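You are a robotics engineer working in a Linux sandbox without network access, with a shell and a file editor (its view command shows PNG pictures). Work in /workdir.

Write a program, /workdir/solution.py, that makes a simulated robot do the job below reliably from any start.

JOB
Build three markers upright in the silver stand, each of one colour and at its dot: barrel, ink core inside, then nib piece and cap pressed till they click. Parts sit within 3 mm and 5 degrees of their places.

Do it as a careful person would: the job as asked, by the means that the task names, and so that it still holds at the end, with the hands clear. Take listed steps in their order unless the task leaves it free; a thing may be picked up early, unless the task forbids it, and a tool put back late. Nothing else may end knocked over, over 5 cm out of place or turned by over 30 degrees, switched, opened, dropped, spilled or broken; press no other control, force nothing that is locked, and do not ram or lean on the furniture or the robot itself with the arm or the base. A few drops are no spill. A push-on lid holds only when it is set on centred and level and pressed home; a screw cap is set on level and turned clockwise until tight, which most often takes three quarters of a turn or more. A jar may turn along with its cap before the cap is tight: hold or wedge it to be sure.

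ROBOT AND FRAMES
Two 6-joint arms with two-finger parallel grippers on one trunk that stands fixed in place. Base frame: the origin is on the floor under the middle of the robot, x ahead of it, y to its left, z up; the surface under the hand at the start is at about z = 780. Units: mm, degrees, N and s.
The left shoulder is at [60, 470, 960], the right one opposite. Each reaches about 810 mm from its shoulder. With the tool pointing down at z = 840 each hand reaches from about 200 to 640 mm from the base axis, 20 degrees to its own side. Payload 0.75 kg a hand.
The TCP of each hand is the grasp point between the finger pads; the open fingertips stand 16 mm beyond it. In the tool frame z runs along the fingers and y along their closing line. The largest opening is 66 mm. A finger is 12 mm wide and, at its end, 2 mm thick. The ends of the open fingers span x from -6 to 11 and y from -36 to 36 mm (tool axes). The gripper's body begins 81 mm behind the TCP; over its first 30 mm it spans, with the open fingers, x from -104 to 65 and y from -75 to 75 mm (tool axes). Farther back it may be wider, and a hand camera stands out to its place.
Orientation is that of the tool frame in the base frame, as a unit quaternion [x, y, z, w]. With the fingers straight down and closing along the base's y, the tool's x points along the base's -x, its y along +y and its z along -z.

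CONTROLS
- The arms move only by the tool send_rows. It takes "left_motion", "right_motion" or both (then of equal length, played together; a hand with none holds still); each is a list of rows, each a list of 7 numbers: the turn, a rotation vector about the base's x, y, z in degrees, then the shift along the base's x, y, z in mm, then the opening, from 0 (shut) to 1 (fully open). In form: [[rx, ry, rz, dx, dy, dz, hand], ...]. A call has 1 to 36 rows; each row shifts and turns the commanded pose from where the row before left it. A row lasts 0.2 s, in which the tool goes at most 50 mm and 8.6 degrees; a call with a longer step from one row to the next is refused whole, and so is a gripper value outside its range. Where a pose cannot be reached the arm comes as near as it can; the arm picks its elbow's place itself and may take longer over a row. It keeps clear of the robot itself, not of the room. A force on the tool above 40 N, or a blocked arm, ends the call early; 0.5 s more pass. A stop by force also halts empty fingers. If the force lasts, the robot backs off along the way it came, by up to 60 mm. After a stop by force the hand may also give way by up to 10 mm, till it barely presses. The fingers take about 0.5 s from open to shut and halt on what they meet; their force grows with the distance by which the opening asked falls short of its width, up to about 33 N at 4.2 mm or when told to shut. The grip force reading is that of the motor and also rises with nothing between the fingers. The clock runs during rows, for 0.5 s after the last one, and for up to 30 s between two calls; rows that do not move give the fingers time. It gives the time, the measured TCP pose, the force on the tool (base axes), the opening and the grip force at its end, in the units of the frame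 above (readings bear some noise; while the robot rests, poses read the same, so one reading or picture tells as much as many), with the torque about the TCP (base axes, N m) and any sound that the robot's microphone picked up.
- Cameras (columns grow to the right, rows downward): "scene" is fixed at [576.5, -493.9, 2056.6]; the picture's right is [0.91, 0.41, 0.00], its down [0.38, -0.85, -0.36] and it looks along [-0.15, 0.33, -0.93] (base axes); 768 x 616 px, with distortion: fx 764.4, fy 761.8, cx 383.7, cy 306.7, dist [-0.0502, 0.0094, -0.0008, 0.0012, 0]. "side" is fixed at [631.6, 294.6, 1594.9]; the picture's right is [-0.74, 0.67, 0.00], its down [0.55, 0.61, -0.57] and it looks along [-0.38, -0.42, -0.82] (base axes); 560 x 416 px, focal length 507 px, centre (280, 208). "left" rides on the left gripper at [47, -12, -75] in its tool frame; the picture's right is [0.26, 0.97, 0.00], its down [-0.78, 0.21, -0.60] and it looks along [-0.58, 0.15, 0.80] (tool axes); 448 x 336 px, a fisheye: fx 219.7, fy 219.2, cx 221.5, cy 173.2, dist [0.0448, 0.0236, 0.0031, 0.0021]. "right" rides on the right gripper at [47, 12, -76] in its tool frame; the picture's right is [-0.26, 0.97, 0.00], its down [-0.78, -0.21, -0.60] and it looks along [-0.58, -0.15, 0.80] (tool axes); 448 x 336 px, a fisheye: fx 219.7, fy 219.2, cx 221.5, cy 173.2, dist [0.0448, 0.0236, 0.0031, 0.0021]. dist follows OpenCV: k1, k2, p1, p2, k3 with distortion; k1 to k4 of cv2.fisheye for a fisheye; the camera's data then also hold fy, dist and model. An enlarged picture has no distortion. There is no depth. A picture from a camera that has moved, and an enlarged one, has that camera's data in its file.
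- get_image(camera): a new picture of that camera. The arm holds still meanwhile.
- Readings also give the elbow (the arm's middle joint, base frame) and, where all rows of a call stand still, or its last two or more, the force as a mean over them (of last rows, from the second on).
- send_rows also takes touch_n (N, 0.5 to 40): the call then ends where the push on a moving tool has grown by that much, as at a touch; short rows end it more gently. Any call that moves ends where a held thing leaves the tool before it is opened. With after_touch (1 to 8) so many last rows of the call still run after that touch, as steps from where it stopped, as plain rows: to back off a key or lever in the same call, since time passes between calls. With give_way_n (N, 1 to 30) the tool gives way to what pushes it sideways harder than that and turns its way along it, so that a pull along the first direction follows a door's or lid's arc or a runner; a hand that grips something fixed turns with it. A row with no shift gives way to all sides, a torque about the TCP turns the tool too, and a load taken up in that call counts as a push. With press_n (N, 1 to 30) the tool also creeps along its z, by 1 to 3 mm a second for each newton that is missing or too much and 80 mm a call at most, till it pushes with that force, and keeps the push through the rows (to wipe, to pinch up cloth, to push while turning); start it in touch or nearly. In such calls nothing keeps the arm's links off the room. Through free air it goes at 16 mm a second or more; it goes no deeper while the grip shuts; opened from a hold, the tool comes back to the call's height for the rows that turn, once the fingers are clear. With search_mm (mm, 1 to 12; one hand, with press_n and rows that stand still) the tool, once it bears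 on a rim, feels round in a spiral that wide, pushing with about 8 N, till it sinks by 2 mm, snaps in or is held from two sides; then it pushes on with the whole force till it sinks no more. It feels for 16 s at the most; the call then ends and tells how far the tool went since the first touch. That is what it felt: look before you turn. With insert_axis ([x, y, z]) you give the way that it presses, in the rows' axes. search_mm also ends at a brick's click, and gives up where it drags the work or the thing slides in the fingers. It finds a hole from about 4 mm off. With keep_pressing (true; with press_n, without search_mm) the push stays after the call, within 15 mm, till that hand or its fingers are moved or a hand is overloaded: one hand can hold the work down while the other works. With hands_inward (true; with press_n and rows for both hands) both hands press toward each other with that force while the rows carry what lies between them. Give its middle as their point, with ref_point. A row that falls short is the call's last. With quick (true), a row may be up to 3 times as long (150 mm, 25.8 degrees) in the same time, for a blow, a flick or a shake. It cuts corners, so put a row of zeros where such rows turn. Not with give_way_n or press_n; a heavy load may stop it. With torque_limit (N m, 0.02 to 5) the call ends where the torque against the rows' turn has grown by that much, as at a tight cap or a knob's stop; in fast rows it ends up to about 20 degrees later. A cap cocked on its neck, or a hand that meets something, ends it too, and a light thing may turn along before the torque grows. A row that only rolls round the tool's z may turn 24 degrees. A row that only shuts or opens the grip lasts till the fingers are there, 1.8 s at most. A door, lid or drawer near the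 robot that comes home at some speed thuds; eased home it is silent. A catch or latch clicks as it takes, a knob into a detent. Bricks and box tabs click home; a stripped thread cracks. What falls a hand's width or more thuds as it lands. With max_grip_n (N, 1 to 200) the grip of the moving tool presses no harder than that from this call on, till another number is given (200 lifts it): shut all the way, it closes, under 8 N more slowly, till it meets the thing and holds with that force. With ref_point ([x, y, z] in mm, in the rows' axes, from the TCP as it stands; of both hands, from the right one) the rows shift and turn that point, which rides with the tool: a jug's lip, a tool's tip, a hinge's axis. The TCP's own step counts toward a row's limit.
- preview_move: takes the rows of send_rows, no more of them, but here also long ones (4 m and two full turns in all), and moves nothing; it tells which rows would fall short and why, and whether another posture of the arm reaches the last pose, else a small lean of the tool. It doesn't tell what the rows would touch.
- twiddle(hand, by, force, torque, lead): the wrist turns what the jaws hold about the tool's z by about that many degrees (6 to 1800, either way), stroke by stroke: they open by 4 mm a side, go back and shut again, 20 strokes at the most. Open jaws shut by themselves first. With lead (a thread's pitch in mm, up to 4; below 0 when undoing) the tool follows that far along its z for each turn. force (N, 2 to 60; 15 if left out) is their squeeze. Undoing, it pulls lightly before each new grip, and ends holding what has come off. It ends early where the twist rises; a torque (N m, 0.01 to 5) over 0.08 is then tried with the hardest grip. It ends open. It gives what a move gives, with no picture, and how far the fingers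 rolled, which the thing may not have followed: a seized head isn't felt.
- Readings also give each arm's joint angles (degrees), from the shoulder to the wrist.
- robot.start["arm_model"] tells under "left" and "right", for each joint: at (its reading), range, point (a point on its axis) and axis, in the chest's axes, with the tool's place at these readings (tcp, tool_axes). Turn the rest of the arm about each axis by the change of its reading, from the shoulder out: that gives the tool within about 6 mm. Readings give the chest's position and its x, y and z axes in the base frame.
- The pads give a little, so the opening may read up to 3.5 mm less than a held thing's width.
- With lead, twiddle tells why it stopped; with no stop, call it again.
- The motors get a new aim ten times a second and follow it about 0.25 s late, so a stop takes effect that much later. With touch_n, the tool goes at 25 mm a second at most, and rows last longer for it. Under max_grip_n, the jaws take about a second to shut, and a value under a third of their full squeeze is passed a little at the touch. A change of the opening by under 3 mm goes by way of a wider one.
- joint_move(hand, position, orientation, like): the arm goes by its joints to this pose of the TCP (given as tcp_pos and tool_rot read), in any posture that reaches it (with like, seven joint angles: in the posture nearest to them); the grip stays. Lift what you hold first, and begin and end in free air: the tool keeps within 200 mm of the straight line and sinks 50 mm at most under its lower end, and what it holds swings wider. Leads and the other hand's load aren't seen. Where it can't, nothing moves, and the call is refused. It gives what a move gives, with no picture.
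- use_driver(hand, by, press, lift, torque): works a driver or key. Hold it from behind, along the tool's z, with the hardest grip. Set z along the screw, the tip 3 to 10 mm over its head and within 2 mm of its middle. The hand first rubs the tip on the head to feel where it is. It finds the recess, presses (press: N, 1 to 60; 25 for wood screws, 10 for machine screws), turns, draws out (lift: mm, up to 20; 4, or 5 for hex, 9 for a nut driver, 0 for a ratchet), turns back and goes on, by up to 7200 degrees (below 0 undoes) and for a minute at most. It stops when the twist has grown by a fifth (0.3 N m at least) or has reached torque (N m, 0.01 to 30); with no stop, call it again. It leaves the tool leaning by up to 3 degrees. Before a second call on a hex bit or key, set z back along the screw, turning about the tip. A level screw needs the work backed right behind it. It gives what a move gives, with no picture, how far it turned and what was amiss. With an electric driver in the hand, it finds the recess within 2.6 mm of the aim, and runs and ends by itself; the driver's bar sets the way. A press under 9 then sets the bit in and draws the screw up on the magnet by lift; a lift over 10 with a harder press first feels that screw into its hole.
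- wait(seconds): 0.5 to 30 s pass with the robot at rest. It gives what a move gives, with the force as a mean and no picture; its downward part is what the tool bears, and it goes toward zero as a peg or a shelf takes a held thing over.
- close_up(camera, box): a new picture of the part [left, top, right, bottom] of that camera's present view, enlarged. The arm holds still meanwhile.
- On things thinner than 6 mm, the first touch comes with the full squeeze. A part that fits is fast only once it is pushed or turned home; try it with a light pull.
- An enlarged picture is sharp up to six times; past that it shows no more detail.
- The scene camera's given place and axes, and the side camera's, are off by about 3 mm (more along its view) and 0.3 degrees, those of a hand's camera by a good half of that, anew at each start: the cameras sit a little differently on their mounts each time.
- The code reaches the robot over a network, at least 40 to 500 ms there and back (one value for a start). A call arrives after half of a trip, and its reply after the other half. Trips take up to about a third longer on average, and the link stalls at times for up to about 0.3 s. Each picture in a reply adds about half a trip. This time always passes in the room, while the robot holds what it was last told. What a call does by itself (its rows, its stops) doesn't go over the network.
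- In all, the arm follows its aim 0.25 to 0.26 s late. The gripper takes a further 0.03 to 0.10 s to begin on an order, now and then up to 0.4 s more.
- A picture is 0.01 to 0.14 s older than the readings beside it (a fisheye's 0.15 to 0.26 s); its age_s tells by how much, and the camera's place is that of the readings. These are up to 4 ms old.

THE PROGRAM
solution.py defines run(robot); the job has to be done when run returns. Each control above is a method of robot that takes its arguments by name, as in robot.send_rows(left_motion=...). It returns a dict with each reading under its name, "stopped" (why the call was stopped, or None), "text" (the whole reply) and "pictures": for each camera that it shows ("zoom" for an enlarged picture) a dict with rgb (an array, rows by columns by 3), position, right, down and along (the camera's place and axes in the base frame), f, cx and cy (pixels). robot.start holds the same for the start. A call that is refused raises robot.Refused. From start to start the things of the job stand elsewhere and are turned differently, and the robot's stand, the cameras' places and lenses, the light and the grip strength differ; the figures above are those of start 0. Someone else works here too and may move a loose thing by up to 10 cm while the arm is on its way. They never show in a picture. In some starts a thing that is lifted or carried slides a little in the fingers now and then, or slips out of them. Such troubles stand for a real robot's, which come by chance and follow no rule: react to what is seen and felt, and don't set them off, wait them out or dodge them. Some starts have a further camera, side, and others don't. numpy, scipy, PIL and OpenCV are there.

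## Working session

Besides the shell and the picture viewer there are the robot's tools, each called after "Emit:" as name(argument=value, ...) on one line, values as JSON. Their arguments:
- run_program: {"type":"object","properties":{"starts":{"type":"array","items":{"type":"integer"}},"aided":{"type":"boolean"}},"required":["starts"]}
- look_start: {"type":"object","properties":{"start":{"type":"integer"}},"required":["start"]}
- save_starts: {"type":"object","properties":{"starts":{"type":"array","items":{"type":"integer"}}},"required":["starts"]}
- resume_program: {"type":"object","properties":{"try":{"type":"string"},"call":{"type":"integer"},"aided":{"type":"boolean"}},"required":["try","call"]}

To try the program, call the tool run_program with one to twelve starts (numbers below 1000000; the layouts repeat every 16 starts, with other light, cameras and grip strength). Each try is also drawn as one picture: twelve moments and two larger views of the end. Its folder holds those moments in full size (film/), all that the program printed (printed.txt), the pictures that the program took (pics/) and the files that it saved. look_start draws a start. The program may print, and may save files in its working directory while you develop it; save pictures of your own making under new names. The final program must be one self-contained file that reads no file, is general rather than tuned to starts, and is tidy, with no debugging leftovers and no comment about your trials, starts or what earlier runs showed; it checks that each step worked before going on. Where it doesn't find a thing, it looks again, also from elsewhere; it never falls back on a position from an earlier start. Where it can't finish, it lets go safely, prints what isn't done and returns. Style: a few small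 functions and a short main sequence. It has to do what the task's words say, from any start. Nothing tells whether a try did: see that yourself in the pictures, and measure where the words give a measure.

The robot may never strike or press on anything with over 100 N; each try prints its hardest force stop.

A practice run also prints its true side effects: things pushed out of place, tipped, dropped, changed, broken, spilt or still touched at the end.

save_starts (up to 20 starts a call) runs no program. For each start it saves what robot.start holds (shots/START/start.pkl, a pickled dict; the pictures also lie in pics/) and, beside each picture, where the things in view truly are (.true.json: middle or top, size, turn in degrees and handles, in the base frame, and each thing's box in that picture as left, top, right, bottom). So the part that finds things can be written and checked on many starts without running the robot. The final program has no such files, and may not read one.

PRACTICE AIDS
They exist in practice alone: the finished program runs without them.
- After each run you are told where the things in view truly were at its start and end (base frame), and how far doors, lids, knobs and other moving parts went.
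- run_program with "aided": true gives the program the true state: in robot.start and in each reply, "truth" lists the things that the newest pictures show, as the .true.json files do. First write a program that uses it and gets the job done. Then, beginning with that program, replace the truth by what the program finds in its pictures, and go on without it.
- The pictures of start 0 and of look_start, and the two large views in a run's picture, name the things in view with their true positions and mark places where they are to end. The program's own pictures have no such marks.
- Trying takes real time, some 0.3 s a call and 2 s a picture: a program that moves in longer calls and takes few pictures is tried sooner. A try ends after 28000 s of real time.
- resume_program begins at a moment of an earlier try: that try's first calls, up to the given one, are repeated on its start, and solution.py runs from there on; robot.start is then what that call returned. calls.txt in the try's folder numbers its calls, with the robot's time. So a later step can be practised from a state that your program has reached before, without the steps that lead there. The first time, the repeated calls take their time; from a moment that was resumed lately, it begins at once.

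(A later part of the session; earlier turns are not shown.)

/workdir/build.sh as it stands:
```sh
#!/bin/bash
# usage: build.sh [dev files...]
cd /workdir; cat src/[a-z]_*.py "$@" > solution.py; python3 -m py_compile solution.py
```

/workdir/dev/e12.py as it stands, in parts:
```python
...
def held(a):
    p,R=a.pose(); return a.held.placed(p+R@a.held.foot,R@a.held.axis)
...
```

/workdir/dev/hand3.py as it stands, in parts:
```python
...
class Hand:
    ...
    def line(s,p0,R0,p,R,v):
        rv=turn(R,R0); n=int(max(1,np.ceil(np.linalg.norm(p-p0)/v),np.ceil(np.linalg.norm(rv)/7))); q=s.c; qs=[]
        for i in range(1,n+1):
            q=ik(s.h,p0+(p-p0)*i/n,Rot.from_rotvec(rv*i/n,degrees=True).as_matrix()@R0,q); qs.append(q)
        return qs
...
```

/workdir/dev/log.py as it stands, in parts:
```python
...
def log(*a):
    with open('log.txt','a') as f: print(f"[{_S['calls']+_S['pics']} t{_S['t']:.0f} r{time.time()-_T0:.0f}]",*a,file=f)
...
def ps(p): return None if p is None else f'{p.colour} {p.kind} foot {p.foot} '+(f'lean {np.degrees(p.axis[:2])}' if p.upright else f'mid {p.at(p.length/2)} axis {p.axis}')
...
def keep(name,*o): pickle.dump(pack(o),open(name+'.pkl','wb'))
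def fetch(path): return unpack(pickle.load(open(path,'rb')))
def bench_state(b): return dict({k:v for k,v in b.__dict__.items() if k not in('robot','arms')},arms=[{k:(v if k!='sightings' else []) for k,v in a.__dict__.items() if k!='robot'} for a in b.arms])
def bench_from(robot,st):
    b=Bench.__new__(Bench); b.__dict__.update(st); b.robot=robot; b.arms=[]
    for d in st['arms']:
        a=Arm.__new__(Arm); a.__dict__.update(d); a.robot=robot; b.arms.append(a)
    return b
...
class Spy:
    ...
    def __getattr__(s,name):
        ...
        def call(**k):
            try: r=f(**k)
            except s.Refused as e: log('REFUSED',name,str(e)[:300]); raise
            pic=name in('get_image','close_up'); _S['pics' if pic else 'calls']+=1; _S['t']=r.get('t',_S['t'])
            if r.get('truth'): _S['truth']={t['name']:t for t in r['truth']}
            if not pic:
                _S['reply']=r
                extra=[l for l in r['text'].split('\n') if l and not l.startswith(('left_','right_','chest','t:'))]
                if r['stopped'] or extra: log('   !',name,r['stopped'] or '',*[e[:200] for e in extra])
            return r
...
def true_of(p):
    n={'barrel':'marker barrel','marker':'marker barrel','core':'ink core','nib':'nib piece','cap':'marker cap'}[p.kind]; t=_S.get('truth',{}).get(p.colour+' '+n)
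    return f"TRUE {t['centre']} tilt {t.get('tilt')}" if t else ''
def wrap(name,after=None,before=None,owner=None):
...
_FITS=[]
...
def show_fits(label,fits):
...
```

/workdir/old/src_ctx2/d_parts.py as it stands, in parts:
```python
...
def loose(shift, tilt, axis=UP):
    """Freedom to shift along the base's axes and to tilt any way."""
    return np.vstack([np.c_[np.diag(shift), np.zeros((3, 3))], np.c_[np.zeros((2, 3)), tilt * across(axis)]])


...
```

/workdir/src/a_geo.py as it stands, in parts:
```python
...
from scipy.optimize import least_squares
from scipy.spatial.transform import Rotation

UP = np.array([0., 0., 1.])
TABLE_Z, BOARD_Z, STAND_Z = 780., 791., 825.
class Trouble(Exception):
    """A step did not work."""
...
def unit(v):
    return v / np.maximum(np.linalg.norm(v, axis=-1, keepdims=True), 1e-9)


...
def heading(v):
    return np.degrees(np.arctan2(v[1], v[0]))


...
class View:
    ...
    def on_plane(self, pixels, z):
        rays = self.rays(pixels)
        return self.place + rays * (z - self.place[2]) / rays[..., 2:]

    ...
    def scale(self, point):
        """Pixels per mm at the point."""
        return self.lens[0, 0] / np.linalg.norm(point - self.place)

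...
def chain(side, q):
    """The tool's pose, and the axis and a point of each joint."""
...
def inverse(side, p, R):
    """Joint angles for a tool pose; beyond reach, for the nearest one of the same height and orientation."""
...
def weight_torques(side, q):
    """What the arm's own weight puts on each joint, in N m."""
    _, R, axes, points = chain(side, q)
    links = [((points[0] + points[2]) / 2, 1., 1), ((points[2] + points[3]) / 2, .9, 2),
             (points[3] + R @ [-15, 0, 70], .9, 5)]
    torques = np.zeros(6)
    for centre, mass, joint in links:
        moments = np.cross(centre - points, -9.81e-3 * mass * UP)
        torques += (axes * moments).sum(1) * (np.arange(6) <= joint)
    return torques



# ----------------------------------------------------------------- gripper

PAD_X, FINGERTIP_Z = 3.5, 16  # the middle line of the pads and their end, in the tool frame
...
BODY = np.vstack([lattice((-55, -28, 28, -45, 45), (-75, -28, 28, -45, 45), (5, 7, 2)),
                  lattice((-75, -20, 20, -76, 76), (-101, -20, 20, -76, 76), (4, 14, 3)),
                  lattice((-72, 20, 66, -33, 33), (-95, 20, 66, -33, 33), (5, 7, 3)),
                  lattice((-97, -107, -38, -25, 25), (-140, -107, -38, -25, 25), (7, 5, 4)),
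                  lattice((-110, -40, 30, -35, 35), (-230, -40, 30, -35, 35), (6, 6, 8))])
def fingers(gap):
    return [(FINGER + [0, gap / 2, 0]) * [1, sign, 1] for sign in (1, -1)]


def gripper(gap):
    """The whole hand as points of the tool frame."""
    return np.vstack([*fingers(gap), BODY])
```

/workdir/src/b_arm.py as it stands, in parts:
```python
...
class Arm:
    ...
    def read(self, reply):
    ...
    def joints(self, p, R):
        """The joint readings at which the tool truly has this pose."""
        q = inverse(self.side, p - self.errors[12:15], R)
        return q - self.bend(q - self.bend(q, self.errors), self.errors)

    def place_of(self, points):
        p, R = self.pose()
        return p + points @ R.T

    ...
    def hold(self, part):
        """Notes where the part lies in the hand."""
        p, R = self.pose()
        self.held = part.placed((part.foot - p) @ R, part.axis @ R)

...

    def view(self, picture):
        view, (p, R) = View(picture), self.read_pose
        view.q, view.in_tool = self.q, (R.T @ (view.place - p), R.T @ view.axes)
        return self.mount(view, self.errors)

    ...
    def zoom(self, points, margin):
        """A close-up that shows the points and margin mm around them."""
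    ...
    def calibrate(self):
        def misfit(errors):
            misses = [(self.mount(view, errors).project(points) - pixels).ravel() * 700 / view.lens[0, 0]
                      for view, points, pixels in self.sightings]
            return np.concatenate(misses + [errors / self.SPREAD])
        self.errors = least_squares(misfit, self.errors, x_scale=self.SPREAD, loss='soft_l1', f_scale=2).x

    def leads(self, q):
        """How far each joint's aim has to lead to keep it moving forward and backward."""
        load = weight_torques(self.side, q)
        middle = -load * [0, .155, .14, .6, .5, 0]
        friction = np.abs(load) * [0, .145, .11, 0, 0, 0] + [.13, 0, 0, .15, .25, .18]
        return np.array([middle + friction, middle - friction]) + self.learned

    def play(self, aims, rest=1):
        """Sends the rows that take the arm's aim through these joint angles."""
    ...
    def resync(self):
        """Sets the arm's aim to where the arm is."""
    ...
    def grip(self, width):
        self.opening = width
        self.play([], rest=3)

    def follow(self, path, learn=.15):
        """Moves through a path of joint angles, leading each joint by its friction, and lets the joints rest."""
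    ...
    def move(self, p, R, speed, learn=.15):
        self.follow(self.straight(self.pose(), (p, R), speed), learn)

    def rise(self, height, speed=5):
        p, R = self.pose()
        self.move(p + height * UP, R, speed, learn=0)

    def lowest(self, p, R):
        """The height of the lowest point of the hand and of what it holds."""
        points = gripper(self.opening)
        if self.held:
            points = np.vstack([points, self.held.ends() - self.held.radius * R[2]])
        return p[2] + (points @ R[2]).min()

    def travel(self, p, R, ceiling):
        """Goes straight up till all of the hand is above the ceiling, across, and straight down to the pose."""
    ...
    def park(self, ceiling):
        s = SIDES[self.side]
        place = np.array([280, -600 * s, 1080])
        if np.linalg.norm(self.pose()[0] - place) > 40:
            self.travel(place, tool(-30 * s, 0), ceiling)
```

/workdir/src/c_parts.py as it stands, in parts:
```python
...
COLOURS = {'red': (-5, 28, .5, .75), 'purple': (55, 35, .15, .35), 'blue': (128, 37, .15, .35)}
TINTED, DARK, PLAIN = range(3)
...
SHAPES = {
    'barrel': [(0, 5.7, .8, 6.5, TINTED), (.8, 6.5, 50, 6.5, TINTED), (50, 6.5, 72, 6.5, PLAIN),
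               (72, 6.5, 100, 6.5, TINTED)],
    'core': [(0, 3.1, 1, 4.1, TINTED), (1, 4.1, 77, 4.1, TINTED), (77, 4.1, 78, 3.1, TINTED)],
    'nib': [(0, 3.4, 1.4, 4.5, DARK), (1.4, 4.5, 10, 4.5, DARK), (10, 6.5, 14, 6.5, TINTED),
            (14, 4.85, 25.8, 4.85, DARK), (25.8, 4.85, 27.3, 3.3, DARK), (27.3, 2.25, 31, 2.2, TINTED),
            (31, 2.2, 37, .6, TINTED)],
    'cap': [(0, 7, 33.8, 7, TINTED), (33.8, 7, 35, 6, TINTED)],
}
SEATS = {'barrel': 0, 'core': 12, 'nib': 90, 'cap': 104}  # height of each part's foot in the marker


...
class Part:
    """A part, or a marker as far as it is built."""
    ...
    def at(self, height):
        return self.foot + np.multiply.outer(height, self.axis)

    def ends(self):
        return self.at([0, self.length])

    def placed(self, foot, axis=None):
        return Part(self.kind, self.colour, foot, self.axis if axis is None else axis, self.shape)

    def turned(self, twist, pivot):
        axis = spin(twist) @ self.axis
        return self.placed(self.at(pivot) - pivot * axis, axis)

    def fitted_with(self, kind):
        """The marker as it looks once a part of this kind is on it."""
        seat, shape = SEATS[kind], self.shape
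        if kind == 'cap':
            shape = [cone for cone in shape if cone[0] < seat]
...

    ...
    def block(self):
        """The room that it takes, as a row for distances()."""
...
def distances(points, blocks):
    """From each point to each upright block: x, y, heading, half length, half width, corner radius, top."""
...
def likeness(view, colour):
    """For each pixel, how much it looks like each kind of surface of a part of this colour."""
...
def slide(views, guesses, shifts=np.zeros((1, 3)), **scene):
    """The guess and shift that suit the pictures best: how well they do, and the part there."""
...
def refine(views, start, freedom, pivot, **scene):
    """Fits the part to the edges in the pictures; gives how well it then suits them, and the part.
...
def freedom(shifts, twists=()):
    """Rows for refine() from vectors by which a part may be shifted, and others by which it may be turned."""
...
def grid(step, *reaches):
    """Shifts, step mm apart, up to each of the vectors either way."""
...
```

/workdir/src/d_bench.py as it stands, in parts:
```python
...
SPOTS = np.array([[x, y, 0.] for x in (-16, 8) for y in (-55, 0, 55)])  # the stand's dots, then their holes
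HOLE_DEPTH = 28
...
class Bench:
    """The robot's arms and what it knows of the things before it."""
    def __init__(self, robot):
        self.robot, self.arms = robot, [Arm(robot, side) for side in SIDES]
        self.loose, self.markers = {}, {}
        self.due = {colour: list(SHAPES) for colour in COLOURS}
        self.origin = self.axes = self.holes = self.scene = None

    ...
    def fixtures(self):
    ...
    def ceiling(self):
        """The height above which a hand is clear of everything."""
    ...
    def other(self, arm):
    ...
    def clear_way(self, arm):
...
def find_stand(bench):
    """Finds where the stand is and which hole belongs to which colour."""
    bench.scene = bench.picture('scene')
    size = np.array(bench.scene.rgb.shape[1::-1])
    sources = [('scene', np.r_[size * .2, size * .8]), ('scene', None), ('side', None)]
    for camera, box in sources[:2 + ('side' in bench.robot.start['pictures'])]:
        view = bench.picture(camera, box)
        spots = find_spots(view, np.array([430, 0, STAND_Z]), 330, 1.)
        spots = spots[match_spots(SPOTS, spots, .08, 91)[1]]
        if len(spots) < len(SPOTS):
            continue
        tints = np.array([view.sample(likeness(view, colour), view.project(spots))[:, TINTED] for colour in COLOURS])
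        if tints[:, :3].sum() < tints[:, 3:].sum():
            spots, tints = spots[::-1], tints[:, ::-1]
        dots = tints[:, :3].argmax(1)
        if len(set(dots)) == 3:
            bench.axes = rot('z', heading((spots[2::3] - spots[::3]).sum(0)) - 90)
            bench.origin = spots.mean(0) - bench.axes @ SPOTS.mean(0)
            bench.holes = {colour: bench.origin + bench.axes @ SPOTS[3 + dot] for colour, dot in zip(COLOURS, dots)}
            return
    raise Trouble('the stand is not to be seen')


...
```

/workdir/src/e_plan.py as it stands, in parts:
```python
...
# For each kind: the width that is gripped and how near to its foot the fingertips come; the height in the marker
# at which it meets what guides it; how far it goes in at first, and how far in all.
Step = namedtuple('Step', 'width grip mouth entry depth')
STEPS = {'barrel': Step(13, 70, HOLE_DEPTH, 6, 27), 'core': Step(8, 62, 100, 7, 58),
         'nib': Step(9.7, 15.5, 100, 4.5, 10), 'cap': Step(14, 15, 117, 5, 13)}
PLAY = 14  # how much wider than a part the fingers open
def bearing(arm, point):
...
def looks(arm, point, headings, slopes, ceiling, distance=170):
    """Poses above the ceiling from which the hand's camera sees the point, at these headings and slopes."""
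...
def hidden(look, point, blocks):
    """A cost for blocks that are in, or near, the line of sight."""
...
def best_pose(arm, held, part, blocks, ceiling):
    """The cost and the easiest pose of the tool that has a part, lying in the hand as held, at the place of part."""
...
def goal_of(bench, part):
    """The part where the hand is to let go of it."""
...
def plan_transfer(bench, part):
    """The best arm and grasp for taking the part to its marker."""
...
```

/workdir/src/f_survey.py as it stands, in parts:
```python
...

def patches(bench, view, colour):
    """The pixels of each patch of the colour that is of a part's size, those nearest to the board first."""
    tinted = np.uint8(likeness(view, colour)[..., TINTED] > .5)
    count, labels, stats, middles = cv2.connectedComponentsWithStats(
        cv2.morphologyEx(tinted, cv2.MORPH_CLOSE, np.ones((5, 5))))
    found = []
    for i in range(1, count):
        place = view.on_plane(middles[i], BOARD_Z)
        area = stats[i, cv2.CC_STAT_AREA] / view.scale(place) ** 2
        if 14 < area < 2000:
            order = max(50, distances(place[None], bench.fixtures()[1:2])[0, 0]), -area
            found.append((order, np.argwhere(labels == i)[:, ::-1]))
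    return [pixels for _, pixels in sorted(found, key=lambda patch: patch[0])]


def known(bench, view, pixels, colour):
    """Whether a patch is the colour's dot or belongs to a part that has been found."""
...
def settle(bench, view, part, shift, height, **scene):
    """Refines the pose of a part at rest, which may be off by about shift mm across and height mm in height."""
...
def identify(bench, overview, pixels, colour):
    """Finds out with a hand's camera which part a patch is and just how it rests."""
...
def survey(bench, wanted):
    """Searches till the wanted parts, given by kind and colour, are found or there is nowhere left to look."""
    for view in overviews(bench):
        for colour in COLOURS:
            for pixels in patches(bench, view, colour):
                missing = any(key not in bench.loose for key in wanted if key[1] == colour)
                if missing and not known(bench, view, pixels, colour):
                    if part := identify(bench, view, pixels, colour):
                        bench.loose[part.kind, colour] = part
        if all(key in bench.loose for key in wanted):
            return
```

View /workdir/view/a.png

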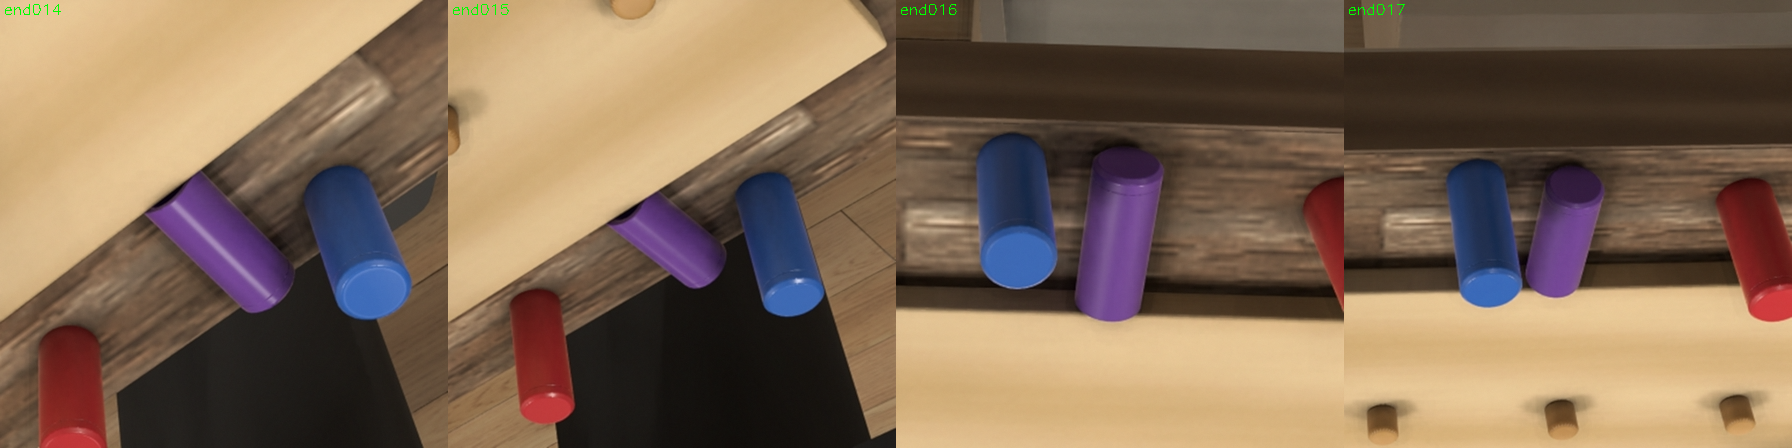

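```bash
cd /workdir; ls runs; cut -c1-230 runs/022_start14/printed.txt | tail -75; cat runs/025_start3/calls.txt | tail -15 | cut -c1-200
```

```text
003_start11
004_start0
005_start14
006_start14
007_start11
008_start14
009_start14
010_start14
010_start34
010_start9
011_start14
012_start14
013_start14
014_start14
015_start14
016_start14
017_start14
018_start14
019_start14
020_start14
021_start14
022_start14
023_start0
023_start1
023_start10
023_start11
023_start2
023_start3
023_start4
023_start5
023_start6
023_start7
023_start8
023_start9
024_start12
024_start15
025_start3
press p [470.16 -50.87 919.46] F [-5.6  6.7 20. ] T [-0.26 -0.21 -0.01] gap 8.2 gf 32.6 c-q [-0.05  3.2   0.43  0.22  1.52  0.1 ] 
     at [ -0.62  -0.08 -12.32] [ 0.09 -0.18 -0.02]
   TRUE blue marker barrel [472.0, -54.0, 846.0] tilt 1 [796.0, 897.0]
   TRUE blue ink core [570.0, 20.0, 791.0] tilt 80 [779.0, 803.0]
   TRUE blue nib piece [471.0, -54.0, 906.0] tilt 1 [887.0, 925.0]
   TRUE blue marker cap [432.0, -205.0, 808.0] tilt 0 [791.0, 826.0]
open p [463.16 -43.91 870.12] F [ 0.  -0.7 -0.5] T [ 0.11  0.11 -0.02] gap 30.8 gf 0.1 c-q [-0.04 -1.84 -0.36  0.06 -0.32  0.22] 
seen blue cap foot [ 431.14 -205.39  790.5 ] top [ 431.14 -205.7   825.5 ] lean [ 0.01 -0.5 ] 0.5054529740304594 0.5035460992907801
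line up True 4 [-0.1   0.3   0.06] [ 35.93  20.04 117.9   -2.07  13.1   -0.57]
grip p [ 430.54 -205.61  823.46] F [-0.5 -1.5  0.3] T [ 0.05 -0.09  0.02] gap 12.7 gf 33.0 c-q [ 0.03 -1.   -0.55 -0.26 -0.02  0.27] 
watch p [402.34  31.77 889.42] F [-0.1 -0.9 -0.7] T [ 0.05 -0.01  0.  ] gap 30.8 gf 0.0 c-q [-0.27 -1.55 -0.    0.43 -0.38 -0.32] 
held blue cap foot [462.74 -44.91 934.63] top [462.9  -44.26 969.63] lean [0.26 1.05] 0.73 0.75 change [0.24 0.32 0.11] in tool [ 3.13 -0.12  8.08]
target blue nib foot [472.41 -54.66 888.  ] top [474.13 -54.04 924.95] lean [2.65 0.96] 0.71 0.54
line up True 12 [0.43 0.4  6.5 ] [45.39 28.43 74.6  -1.18 47.5  -1.79]
lowered p [472.33 -54.64 941.61] F [4.2 3.4 1. ] T [-0.08  0.15 -0.02] gap 12.7 gf 32.9 c-q [-0.05 -1.32 -0.85  0.06  0.25 -0.05] 
   at [-0.42  0.59 -6.2 ]
press p [472.96 -53.84 939.82] F [2.7 2.9 1. ] T [-0.11  0.17  0.01] gap 12.7 gf 33.3 c-q [-0.13 -1.56 -0.14  0.13 -0.41 -0.31] 
     at [ 0.96  0.7  -7.99] [-0.09  0.18 -0.13]
press p [472.75 -53.53 935.44] F [3.9 5.  4.3] T [-0.12  0.03  0.01] gap 12.7 gf 33.0 c-q [-0.17 -1.65 -0.41 -0.13  0.39  0.21] 
     at [  1.39   1.03 -12.35] [ 0.3  -0.31  0.41]
press p [474.14 -55.07 935.34] F [4.6 5.5 2.9] T [-0.04  0.01  0.02] gap 12.7 gf 32.8 c-q [ 0.04 -1.44 -0.37 -0.57  0.62  0.82] 
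     at [  1.32  -0.97 -12.45] [ 0.43 -0.27  0.2 ]
press p [474.03 -56.42 935.19] F [5.2 3.9 4.5] T [0.01 0.03 0.02] gap 12.7 gf 32.8 c-q [ 0.16 -1.12 -0.47 -0.33  0.72  0.44] 
     at [  0.18  -1.95 -12.6 ] [ 0.2  -0.26 -0.39]
press p [472.72 -55.92 935.12] F [-1.3  0.   5.8] T [ 0.11 -0.12  0.  ] gap 12.7 gf 33.2 c-q [ 0.24 -0.75 -0.56 -0.38  0.61  0.38] 
     at [ -0.48  -0.59 -12.67] [ 0.17 -0.06 -0.14]
press p [472.01 -55.32 935.32] F [1.  0.6 4.3] T [-0.1   0.03  0.  ] gap 12.7 gf 33.7 c-q [ 0.23 -0.37 -0.62 -0.44  0.41  0.29] 
     at [ -0.58   0.34 -12.47] [ 0.16 -0.02 -0.08]
press p [472.22 -54.92 935.43] F [-1.2  0.3  3.5] T [-0.09  0.11  0.  ] gap 12.7 gf 32.9 c-q [ 0.2  -0.01 -0.71 -0.5   0.43  0.23] 
     at [ -0.06   0.47 -12.36] [ 0.26 -0.13 -0.05]
press p [472.38 -55.24 935.39] F [-3.3 -3.   2.6] T [ 0.1  -0.06  0.  ] gap 12.7 gf 32.8 c-q [ 0.06  0.34 -0.79  0.05  0.39 -0.24] 
     at [ -0.2   -0.09 -12.4 ] [-0.05 -0.37 -0.11]
press p [471.04 -53.82 935.33] F [-3.4 -4.4  3.6] T [-0.02 -0.05 -0.01] gap 12.7 gf 33.4 c-q [-0.07  0.67 -0.86 -0.23  0.34  0.35] 
     at [ -0.14   2.04 -12.47] [ 0.14 -0.18  0.57]
press p [473.12 -53.31 935.11] F [-3.1 -4.1  5.9] T [ 0.14 -0.09  0.02] gap 12.7 gf 32.9 c-q [-0.17  0.69 -0.45 -0.19  0.25  0.37] 
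     at [  1.75   0.89 -12.68] [ 0.2  -0.27  0.13]
press p [473.93 -53.35 934.92] F [-2.2 -2.   8.3] T [ 0.11 -0.12  0.01] gap 12.7 gf 33.1 c-q [-0.21  0.71 -0.11 -0.15  0.43  0.21] 
     at [  2.41   0.34 -12.87] [ 0.42 -0.35 -0.1 ]
press p [474.47 -54.74 934.04] F [-0.8  0.1 11.2] T [ 0.1  -0.06 -0.02] gap 12.7 gf 33.1 c-q [-0.01  0.73  0.12 -0.59  0.57  0.53]  heard: snap
     at [  1.73  -0.9  -13.75] [ 0.47 -0.1  -0.05]
press p [474.16 -55.54 934.01] F [ 0.8 -0.1 15.4] T [ 0.19 -0.04  0.02] gap 12.7 gf 32.8 c-q [ 0.1   1.02  0.03 -0.46  0.88  0.52] 
     at [  1.    -1.46 -13.77] [ 0.28 -0.45 -0.07]
press p [473.87 -55.43 934.01] F [ 3.1  2.6 17.3] T [-0.11  0.14 -0.01] gap 12.7 gf 32.9 c-q [ 0.17  1.33 -0.07 -0.32  1.18  0.44] 
     at [  0.87  -1.16 -13.78] [ 0.29 -0.42 -0.11]
press p [473.15 -55.13 933.61] F [ 1.1  0.3 17.6] T [0.02 0.1  0.  ] gap 12.7 gf 32.9 c-q [ 0.18  1.61 -0.17 -0.18  1.37  0.25] 
     at [  0.51  -0.41 -14.18] [ 0.24 -0.3  -0.13]
press p [472.02 -55.   933.79] F [-0.2  0.4 18. ] T [0.03 0.01 0.02] gap 12.7 gf 32.6 c-q [ 0.05  1.93 -0.12  0.15  1.11 -0.11] 
     at [ -0.35   0.43 -14.01] [-0.02 -0.17 -0.1 ]
press p [471.92 -53.72 933.93] F [-4.1 -4.4 16.3] T [ 0.04 -0.15 -0.03] gap 12.7 gf 33.3 c-q [-0.01  2.11  0.16 -0.2   0.81  0.51] 
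     at [  0.51   1.51 -13.86] [ 0.12 -0.09  0.51]
press p [472.61 -53.75 933.91] F [ 0.6 -0.6 19.9] T [-0.18  0.05  0.04] gap 12.7 gf 33.6 c-q [-0.09  2.28  0.34 -0.25  0.8   0.43] 
     at [  1.08   1.03 -13.88] [ 0.31 -0.18 -0.  ]
press p [473.95 -54.44 934.  ] F [-3.4 -2.5 22.9] T [ 0.03 -0.12  0.05] gap 12.7 gf 33.2 c-q [-0.09  2.5   0.36 -0.1   1.17 -0.04] 
     at [  1.69  -0.43 -13.78] [ 0.49 -0.37 -0.37]
press p [473.45 -54.24 933.91] F [-0.6 -0.8 24.2] T [ 0.11 -0.14 -0.05] gap 12.7 gf 32.7 c-q [-0.07  2.71  0.4  -0.16  1.46  0.28] 
     at [  1.44  -0.02 -13.88] [ 0.31 -0.44  0.24]
press p [473.44 -55.03 933.7 ] F [ 0.9 -0.7 26.8] T [ 0.24 -0.13  0.01] gap 12.7 gf 32.6 c-q [-0.04  2.93  0.44 -0.11  1.54  0.09] 
     at [  0.77  -0.5  -14.09] [ 0.28 -0.21 -0.19]
press p [473.43 -55.22 933.8 ] F [ 0.6 -0.3 26.4] T [ 0.1  -0.06 -0.02] gap 12.7 gf 33.5 c-q [ 0.01  3.18  0.53 -0.04  1.51 -0.18] 
     at [  0.6   -0.62 -13.99] [ 0.26 -0.17 -0.25]
press p [472.79 -54.94 933.7 ] F [-3.1 -2.8 24.1] T [ 0.13 -0.12  0.01] gap 12.7 gf 33.5 c-q [ 0.02  3.37  0.74 -0.08  1.21  0.16] 
     at [  0.24  -0.07 -14.09] [-0.01 -0.17  0.27]
press p [472.9  -54.84 933.7 ] F [-1.5 -1.4 27.4] T [-0.09  0.09  0.  ] gap 12.7 gf 32.6 c-q [ 0.03  3.57  0.95 -0.11  0.97  0.5 ] 
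     at [  0.41  -0.07 -14.09] [ 0.03 -0.21  0.27]
press p [472.76 -54.51 933.71] F [ 0.5  0.8 30.3] T [-0.17  0.12 -0.01] gap 12.7 gf 33.0 c-q [ 0.03  3.79  1.07 -0.28  0.9   0.72] 
     at [  0.61   0.36 -14.08] [ 0.23 -0.16  0.14]
   TRUE blue marker barrel [473.0, -55.0, 846.0] tilt 0 [796.0, 896.0]
   TRUE blue ink core [570.0, 20.0, 791.0] tilt 80 [779.0, 803.0]
   TRUE blue nib piece [473.0, -54.0, 906.0] tilt 0 [887.0, 924.0]
   TRUE blue marker cap [473.0, -54.0, 918.0] tilt 0 [900.0, 936.0]
open p [463.85 -64.69 881.46] F [ 0.2 -0.7  0.4] T [0.02 0.05 0.  ] gap 29.4 gf 0.1 c-q [ 0.03 -1.36 -0.71 -0.14  0.1   0.28] 
   TRUE blue marker barrel [473.0, -55.0, 847.0] tilt 0 [797.0, 897.0]
   TRUE blue ink core [570.0, 20.0, 791.0] tilt 80 [779.0, 803.0]
   TRUE blue nib piece [473.0, -55.0, 907.0] tilt 0 [888.0, 925.0]
   TRUE blue marker cap [473.0, -55.0, 919.0] tilt 0 [901.0, 936.0]
76 233.6 s close_up
77 237.4 s send_rows
78 237.5 s close_up
79 243.3 s send_rows
80 248.6 s send_rows
81 248.8 s close_up
82 254.6 s send_rows
83 254.7 s close_up
84 258.2 s send_rows
85 258.2 s close_up
86 265.5 s send_rows
87 265.6 s close_up
88 269.3 s send_rows
89 269.4 s close_up
90 277.1 s send_rows
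```

```bash
cd /workdir; cat > src/g_handle.py <<'EOF'


# ---------------------------------------------------------------- handling

PAD = np.array([PAD_X, 0, 8])  # the middle between the pads, in the tool frame
SOFTNESS = np.array([.2, .22, .25, .4, .4, .4])  # degrees by which each joint gives under a N m


def line_up(arm, point, goal, R, tolerance):
    """Brings a point of the tool just above the goal, so that lowering the shoulder alone would take it there."""
    for attempt in range(40):
        motions, gap = arm.motions(point), goal - arm.place_of(point)
        fall = motions[1] / motions[1, 2]
        miss = (gap - gap[2] * fall)[:2]
        if not 2 < -gap[2] < 8 or np.linalg.norm(miss) > 4 or attempt == 0:
            arm.move(goal + 5 * fall - R @ point, R, 4)
        elif np.linalg.norm(miss) < tolerance * (1 + attempt / 40):
            return
        else:
            effects = (motions - motions[:, 2:] * fall)[:, :2]
            options = [(np.linalg.lstsq(effects[[0, j]].T, miss, rcond=None)[0], j, weight)
                       for j, weight in ((2, 4), (3, 1.3), (4, 1))]
            angles, joint, _ = min(options, key=lambda option: abs(option[0][1]) * option[2])
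            step = np.zeros(6)
            step[[0, joint]] = angles
            step[np.linalg.norm(step[:, None] * effects, axis=1) < .6 * tolerance] = 0
            arm.follow([arm.q + .8 * step])
    raise Trouble('the hand does not line up')


def lower(arm, point, height, push=7):
    """Lowers a point of the tool by the shoulder alone, which leaves the other joints at rest.

    It ends at the height, or where the aim has gone push mm beyond something in the way, and gives what is left.
    """
    rate, ahead = -arm.motions(point)[1, 2], arm.leads(arm.q)[0, 1]
    aim = arm.q[1] + ahead
    angles = [aim - .3]
    while (left := arm.place_of(point)[2] - height) > .8 and (aim - arm.q[1] - ahead) * rate < push:
        goal = aim + min(left, 7) / rate
        arm.play([np.r_[arm.aim[0], angle, arm.aim[2:]] for angle in [*angles, *np.linspace(aim, goal, 4)[1:]]])
        aim, angles = goal, []
    arm.follow([arm.q])
    return left


def press(arm, line, R):
    """Presses the held part down on a vertical line, harder step by step, till it clicks."""
    lead = arm.leads(arm.q)[0, 1] - (arm.aim - arm.q)[1]
    for _ in range(10):
        if arm.clicked or arm.push > 28:
            break
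        foot = np.r_[line[:2], arm.load().foot[2]]
        drift = arm.joints(foot - R @ arm.held.foot, R) - arm.q
        levers = -np.degrees(arm.motions(arm.held.foot)[:, 2]) / 1000
        step = 4 * levers * SOFTNESS + .5 * drift + np.eye(6)[1] * lead
        arm.play([arm.aim + step / 2, arm.aim + step])
        lead = 0
    arm.follow([arm.q])


def hover(arm, pose, height):
    """The pose, raised so that the lowest point of the hand and of what it holds is at the height."""
    p, R = pose
    return p + (height - arm.lowest(p, R)) * UP, R


def hand_pose(bench, arm, held, part, but):
    """The tool's pose that has a part, lying in the hand as held, at the place of part."""
    _, pose = best_pose(arm, held, part, bench.blocks(but), bench.ceiling())
    if pose is None:
        raise Trouble(f'there is no room for the hand at the {part.colour} {part.kind}')
    return pose


def release(bench, arm):
    """Opens the fingers a little, lifts them clear of everything and opens them wide."""
    arm.grip(STEPS[arm.held.kind].width + PLAY)
    arm.held = None
    arm.rise(bench.ceiling() + 5 - arm.lowest(*arm.pose()), 8)
    arm.opening = 66


def pick(bench, plan):
    """Looks at the part once more from just above it, grips it and lifts it."""
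    _, arm, part, grasp = plan
    step, key = STEPS[part.kind], (part.kind, part.colour)
    pose = hand_pose(bench, arm, grasp, part, part)
    bench.clear_way(arm)
    arm.opening = step.width + PLAY
    arm.travel(*hover(arm, pose, part.block()[-1] + 14), bench.ceiling())
    del bench.loose[key]
    view, blinds = arm.zoom(part.ends(), 18), arm.blinds()
    _, part = slide([view], [part], grid(1, 10 * X, 10 * Y), blinds=blinds, floor=bench.floor(part))
    score, part = settle(bench, view, part, 2, 1, blinds=blinds)
    if score < .3:
        raise Trouble(f'the {part.colour} {part.kind} is no longer where it was')
    bench.loose[key] = part
    p, R = hand_pose(bench, arm, grasp, part, part)
    del bench.loose[key]
    arm.move(*hover(arm, (p, R), part.block()[-1] + 4), 6)
    line_up(arm, PAD, p + R @ PAD, R, 1)
    lower(arm, PAD, (p + R @ PAD)[2], 4)
    arm.hold(part)
    arm.grip(0)
    if not -2.2 < arm.gap - step.width < .3:
        release(bench, arm)
        raise Trouble(f'the fingers did not get hold of the {part.colour} {part.kind}')
    arm.rise(28)


def limbs(arm, p, R):
    """Points of the hand and the forearm at a pose."""
    elbow, wrist = chain(arm.side, inverse(arm.side, p, R))[3][2:4]
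    return np.vstack([p + gripper(arm.opening) @ R.T, np.linspace(elbow, wrist, 12)])


def post_watcher(bench, arm, point, but):
    """Puts the other hand where its camera sees the point from the side of this hand's line of sight."""
    watcher, blocks = bench.other(arm), bench.blocks(but)[3:]
    own = heading(point - arm.place_of(arm.camera.in_tool[0]))
    hand = limbs(arm, *arm.pose())
    swept, body = KDTree(np.vstack([hand + rise * UP for rise in (-70, 0, 70)])), KDTree(arm.place_of(BODY))

    def cost(look):
        room = swept.query(limbs(watcher, *look.pose))[0].min()
        clear = body.query(point - np.outer(np.arange(30, 220, 10), look.sight))[0].min()
        return (look.cost + hidden(look, point, blocks) + 10 * np.cos(np.radians(heading(look.sight) - own)) ** 2
                + max(0, 80 - room) + max(0, 30 - clear) + 8 * look.sight[2] ** 2)

    headings = bearing(watcher, point) + np.arange(-45, 46, 15)
    look = min(looks(watcher, point, headings, (48, 58, 68), bench.ceiling(), 230), key=cost)
    watcher.travel(*look.pose, bench.ceiling())


def see_target(views, target, reach, **scene):
    """Fits the marker, or its dot, in both hands' pictures, and brings the second to the height of the first."""
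    top = target.length
    _, target = slide(views, [target], grid(1, 5 * reach * X, 5 * reach * Y, 4 * reach * UP), **scene)
    twists = [2 * X, 2 * Y] if target.kind != 'dot' else []
    _, target = refine(views, target, freedom(2 * np.eye(3), twists), top, **scene)
    fits = [refine([view], slide([view], [target], grid(.5, 3 * UP), **scene)[1], freedom([UP]), top, **scene)[1]
            for view in views]
    views[1].place = views[1].place + fits[0].foot - fits[1].foot
    return refine(views, fits[0], freedom(np.eye(3), twists), top, **scene)


def see_load(views, arm, reach, **scene):
    """Fits the held part, which may have slid or swivelled between the pads, in both hands' pictures."""
    load, closing = arm.load(), arm.pose()[1][:, 1]
    pivot, sideways = (arm.place_of(PAD) - load.foot) @ load.axis, np.cross(closing, load.axis)
    swivels = [load.turned(twist, pivot) for twist in grid(3, 12 * reach * closing)]
    _, load = slide(views, swivels, grid(1, 7 * reach * load.axis, 4 * reach * sideways, 2 * reach * closing), **scene)
    return refine(views, load, freedom([2 * load.axis, 2 * sideways, closing], [3 * closing, sideways]), pivot, **scene)


def measure(bench, arm, target, reach):
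    """Measures where the held part and its target are, searching as widely as reach says; gives the target."""
    load = arm.load()
    points = np.vstack([load.at([0, min(load.length, 55)]), target.at([max(target.length - 30, 27), target.length])])
    views = [a.zoom(points, 10 + 4 * reach) for a in (arm, bench.other(arm))]
    score, target = see_target(views, target, reach, others=[load], blinds=arm.blinds(), floor=STAND_Z - 5)
    if score < .25:
        raise Trouble(f'the {target.colour} marker is not where it should be')
    floor = target.ends()[1, 2] + .5 if load.radius <= target.radius else 0
    score, load = see_load(views, arm, reach, others=[target], blinds=arm.blinds(), floor=floor)
    if score < .25:
        raise Trouble(f'the {load.colour} {load.kind} is not where it should be in the hand')
    arm.hold(load)
    return target


def mouth_of(bench, target, kind):
    """The point at which the foot of a part of this kind meets what guides it."""
    return target.at(STEPS[kind].mouth) + (kind == 'barrel') * bench.axes @ (SPOTS[3] - SPOTS[0])


def enter(bench, arm, target):
    """Brings the held part's foot a little way into its target; tells whether it is in."""
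    kind = arm.held.kind
    step = STEPS[kind]
    target = measure(bench, arm, target, 1)
    mouth = mouth_of(bench, target, kind)
    _, R = hand_pose(bench, arm, arm.held, goal_of(bench, arm.held), bench.markers[target.colour])
    line_up(arm, arm.held.foot, mouth, R, step.tolerance)
    if lower(arm, arm.held.foot, mouth[2] - step.entry) > step.entry - 2.5:
        return False
    with suppress(Trouble):
        mouth = mouth_of(bench, measure(bench, arm, target, 0), kind)
        return np.linalg.norm((arm.load().foot - mouth)[:2]) < 1.5
    return False


def insert(bench, arm):
    """Puts the held part in its place, presses it home if it is one that clicks, and lets go."""
    kind, colour = arm.held.kind, arm.held.colour
    target, goal = bench.markers[colour], goal_of(bench, arm.held)
    top = target.ends()[1]
    for attempt in range(5):
        p, R = hand_pose(bench, arm, arm.held, goal, target)
        p = p + (top[2] + 18 - goal.foot[2]) * UP
        if attempt:
            arm.rise(top[2] + 14 - arm.load().foot[2], 4)
        else:
            arm.travel(p + 10 * UP, R, bench.ceiling())
            post_watcher(bench, arm, mouth_of(bench, target, kind), target)
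        arm.move(p, R, 4)
        arm.clicked = False
        if enter(bench, arm, target):
            break
    else:
        raise Trouble(f'the {colour} {kind} does not go in')
    R = hand_pose(bench, arm, arm.held, goal, target)[1]
    arm.move(goal.foot - R @ arm.held.foot, R, 3, learn=0)
    if kind in ('nib', 'cap'):
        press(arm, goal.foot, R)
    else:
        lower(arm, arm.held.foot, goal.foot[2], 4)
    left = arm.load().foot[2] - goal.foot[2]
    if left > 5 and not arm.clicked:
        raise Trouble(f'the {colour} {kind} is stuck')
    release(bench, arm)
    bench.markers[colour] = goal.placed(bench.holes[colour] - HOLE_DEPTH * UP) if kind == 'barrel' else (
        target if kind == 'core' else target.fitted_with(kind))
    bench.due[colour].remove(kind)
EOF
cat > src/h_job.py <<'EOF'


# --------------------------------------------------------------------- job

def prepare(bench):
    for arm in bench.arms:
        arm.resync()
    bench.park()
    find_stand(bench)
    for arm in bench.arms:
        calibrate(bench, arm)
    survey(bench, list(product(SHAPES, COLOURS)))


def recover(bench):
    for arm in bench.arms:
        arm.resync()
        if arm.held:
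            release(bench, arm)


def fit_all(bench, kind):
    """Brings the parts of one kind into their markers, the easiest first."""
    for _ in range(8):
        wanted = [(kind, colour) for colour, due in bench.due.items() if due[:1] == [kind]]
        if not wanted:
            return
        try:
            if any(key not in bench.loose for key in wanted):
                survey(bench, wanted)
            plans = [plan_transfer(bench, bench.loose[key]) for key in wanted if key in bench.loose]
            plan = min(plans, key=lambda plan: plan.cost)
            pick(bench, plan)
            insert(bench, plan.arm)
        except Trouble as trouble:
            print(trouble)
            recover(bench)


def run(robot):
    bench = Bench(robot)
    prepare(bench)
    for kind in SHAPES:
        fit_all(bench, kind)
    bench.park()
EOF
python3 - <<'EOF'
import re
def sub(f,a,b):
    s=open(f).read(); assert a in s,(f,a); open(f,'w').write(s.replace(a,b))
sub('src/a_geo.py','from scipy.spatial.transform','from scipy.spatial import KDTree\nfrom scipy.spatial.transform')
sub('src/a_geo.py','    return torques\n\n\n\n','    return torques\n\n\n')
sub('src/b_arm.py','''    def view(self, picture):''','''    def blinds(self):
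        """The two fingers as clouds of points in the base frame."""
        return [self.place_of(finger) for finger in fingers(self.gap)]

    def view(self, picture):''')
sub('src/e_plan.py',"""# at which it meets what guides it; how far it goes in at first, and how far in all.
Step = namedtuple('Step', 'width grip mouth entry depth')
STEPS = {'barrel': Step(13, 70, HOLE_DEPTH, 6, 27), 'core': Step(8, 62, 100, 7, 58),
         'nib': Step(9.7, 15.5, 100, 4.5, 10), 'cap': Step(14, 15, 117, 5, 13)}""","""# at which it meets what guides it, and how well it is lined up there; how far it goes in at first, and in all.
Step = namedtuple('Step', 'width grip mouth tolerance entry depth')
STEPS = {'barrel': Step(13, 70, HOLE_DEPTH, .4, 6, 27), 'core': Step(8, 62, 100, .6, 7, 58),
         'nib': Step(9.7, 15.5, 100, .6, 5, 10), 'cap': Step(14, 15, 117, .6, 5, 13)}""")
sub('src/c_parts.py',"""    'cap': [(0, 7, 33.8, 7, TINTED), (33.8, 7, 35, 6, TINTED)],
}
""","""    'cap': [(0, 7, 33.8, 7, TINTED), (33.8, 7, 35, 6, TINTED)],
}
DOT = [(27.95, 7, 28, 7, TINTED)]  # a dot of the stand, from the level of the holes' bottom
""")
sub('src/d_bench.py',"""            bench.holes = {colour: bench.origin + bench.axes @ SPOTS[3 + dot] for colour, dot in zip(COLOURS, dots)}
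""","""            for colour, dot in zip(COLOURS, dots):
                spot, bench.holes[colour] = bench.origin + SPOTS[[dot, dot + 3]] @ bench.axes.T
                bench.markers[colour] = Part('dot', colour, spot - HOLE_DEPTH * UP, UP, DOT)
""")
sub('src/d_bench.py',"self.loose, self.markers = {}, {}","self.loose, self.markers, self.holes = {}, {}, {}")
sub('src/d_bench.py',"self.origin = self.axes = self.holes = self.scene = None","self.origin = self.axes = self.scene = None")
sub('src/f_survey.py',"""def patches(bench, view, colour):
    \"\"\"The pixels of each patch of the colour that is of a part's size, those nearest to the board first.\"\"\"
    tinted = np.uint8(likeness(view, colour)[..., TINTED] > .5)
    count, labels, stats, middles = cv2.connectedComponentsWithStats(
        cv2.morphologyEx(tinted, cv2.MORPH_CLOSE, np.ones((5, 5))))
    found = []
    for i in range(1, count):
        place = view.on_plane(middles[i], BOARD_Z)
        area = stats[i, cv2.CC_STAT_AREA] / view.scale(place) ** 2
        if 14 < area < 2000:
            order = max(50, distances(place[None], bench.fixtures()[1:2])[0, 0]), -area
            found.append((order, np.argwhere(labels == i)[:, ::-1]))
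    return [pixels for _, pixels in sorted(found, key=lambda patch: patch[0])]
""","""def patches(bench, view):
    \"\"\"The pixels and the colour of each patch of a part's size: first those near the board, side by side.\"\"\"
    found = []
    for colour in COLOURS:
        tinted = np.uint8(likeness(view, colour)[..., TINTED] > .5)
        count, labels, stats, middles = cv2.connectedComponentsWithStats(
            cv2.morphologyEx(tinted, cv2.MORPH_CLOSE, np.ones((5, 5))))
        for i in range(1, count):
            place = view.on_plane(middles[i], BOARD_Z)
            area = stats[i, cv2.CC_STAT_AREA] / view.scale(place) ** 2
            if 14 < area < 2000:
                order = max(60, distances(place[None], bench.fixtures()[1:2])[0, 0]), place[1] > 0, -area
                found.append((order, (np.argwhere(labels == i)[:, ::-1], colour)))
    return [patch for _, patch in sorted(found, key=lambda entry: entry[0])]
""")
sub('src/f_survey.py',"""        for colour in COLOURS:
            for pixels in patches(bench, view, colour):
                missing = any(key not in bench.loose for key in wanted if key[1] == colour)
                if missing and not known(bench, view, pixels, colour):
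                    if part := identify(bench, view, pixels, colour):
                        bench.loose[part.kind, colour] = part
""","""        for pixels, colour in patches(bench, view):
            missing = any(key not in bench.loose for key in wanted if key[1] == colour)
            if missing and not known(bench, view, pixels, colour):
                if part := identify(bench, view, pixels, colour):
                    bench.loose[part.kind, colour] = part
""")
sub('dev/log.py',"not l.startswith(('left_','right_','chest','t:'))]","not l.startswith(('left_','right_','chest','t:')) and 'joints allow' not in l]")
EOF
grep "   !" runs/025_start3/log.txt | head -3 | cut -c1-400; grep -n "blank\|^$" src/a_geo.py | tail -5
```

```text
[3 t8 r7]    ! send_rows  left joints allow a turn about the tool's z of: [170.0, -170.0]
[4 t14 r13]    ! send_rows  right joints allow a turn about the tool's z of: [170.0, -170.0]
[7 t21 r23]    ! send_rows  left joints allow a turn about the tool's z of: [170.0, -170.0]
173:
180:
181:
184:
185:
```

```bash
cd /workdir; cat >> dev/log.py <<'EOF'
def ast(a): return f'{a.side} p {a.pose()[0]} q {a.q} aim-q {a.aim-a.q} gap {a.gap} push {a.push}'
def ncalls(*a,**k): return _S['calls']
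wrap('line_up',lambda r,c,a,pt,goal,R,tol:log('   line_up',_S['calls']-c,'calls; off',a.place_of(pt)-goal,'q',a.q),ncalls)
wrap('lower',lambda r,c,a,pt,h,*x:log('   lower',_S['calls']-c,'calls; left %.1f'%r,'at',a.place_of(pt),'push',a.push),ncalls)
wrap('press',lambda r,c,a,line,R:log('   press',_S['calls']-c,'calls; clicked',a.clicked,'off',a.load().foot-line),ncalls)
def _bp(bench,plan):
    keep('state%03d'%(_S['calls']+_S['pics']),bench_state(bench))
    log('PICK',plan.arm.side,'cost %.1f'%plan.cost,ps(plan.part),'grasp tilt %.0f'%np.degrees(np.arctan2(-plan.grasp.axis[0],-plan.grasp.axis[2])),true_of(plan.part))
wrap('pick',lambda r,c,b,p:log('   picked',ast(p.arm)),_bp)
def _settle(r,c,bench,view,part,shift,height,**scene):
    if 'blinds' in scene: show_fits('pick',_FITS[-1:])
wrap('settle',_settle)
def _bi(bench,arm): keep('state%03d'%(_S['calls']+_S['pics']),bench_state(bench)); return arm.held
wrap('insert',lambda r,c,b,a:log('DONE',c.colour,c.kind,true_of(c)),_bi)
wrap('post_watcher',lambda r,c,b,a,pt,but:log('   watcher',b.other(a).pose()[0],'sight',unit(pt-b.other(a).place_of(b.other(a).camera.in_tool[0])),'own',unit(pt-a.place_of(a.camera.in_tool[0])),'holder q',a.q))
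def _st(r,c,*a,**k): _S['tf']=_FITS[-1]; _S['dz']=_FITS[-3][0][1].foot[2]-_FITS[-2][0][1].foot[2]; (r[0]<.25) and show_fits('badtarget',[_S['tf']])
wrap('see_target',_st)
def _sl(r,c,views,arm,reach,**k):
    show_fits('m%d'%reach,[_S['tf'],_FITS[-1]]); p,R=arm.pose(); l=r[1]
    log('   dz %.1f'%_S['dz'],'in-hand change',(l.foot-arm.load().foot)@R,'twist',np.degrees(np.cross(arm.load().axis,l.axis))@R)
wrap('see_load',_sl)
wrap('enter',lambda r,c,*a:log('   entered',r))
_run=globals().get('run')
def run(robot):
    try: _run(Spy(robot))
    finally: log('end'); print(_S['calls'],_S['pics'],round(_S['t']),round(time.time()-_T0))
def resume(robot,path):
    robot=Spy(robot); b=bench_from(robot,fetch(path)[0])
    for a in b.arms: a.read(robot.start)
    return b
EOF
cat > dev/e15.py <<'EOF'
def run(robot):
    bench=resume(robot,'/workdir/runs/025_start3/state081.pkl')
    for c in COLOURS: bench.markers[c]=Part('dot',c,bench.holes[c]+bench.axes@(SPOTS[0]-SPOTS[3])-HOLE_DEPTH*UP,UP,DOT)
    for kind in SHAPES:
        for c in (['red'] if kind!='barrel' else ['red']):
            plan=plan_transfer(bench,bench.loose[kind,c]); pick(bench,plan); insert(bench,plan.arm)
    bench.park(); log('end')
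EOF
./build.sh dev/log.py dev/e15.py
```

```text
(no output)
```

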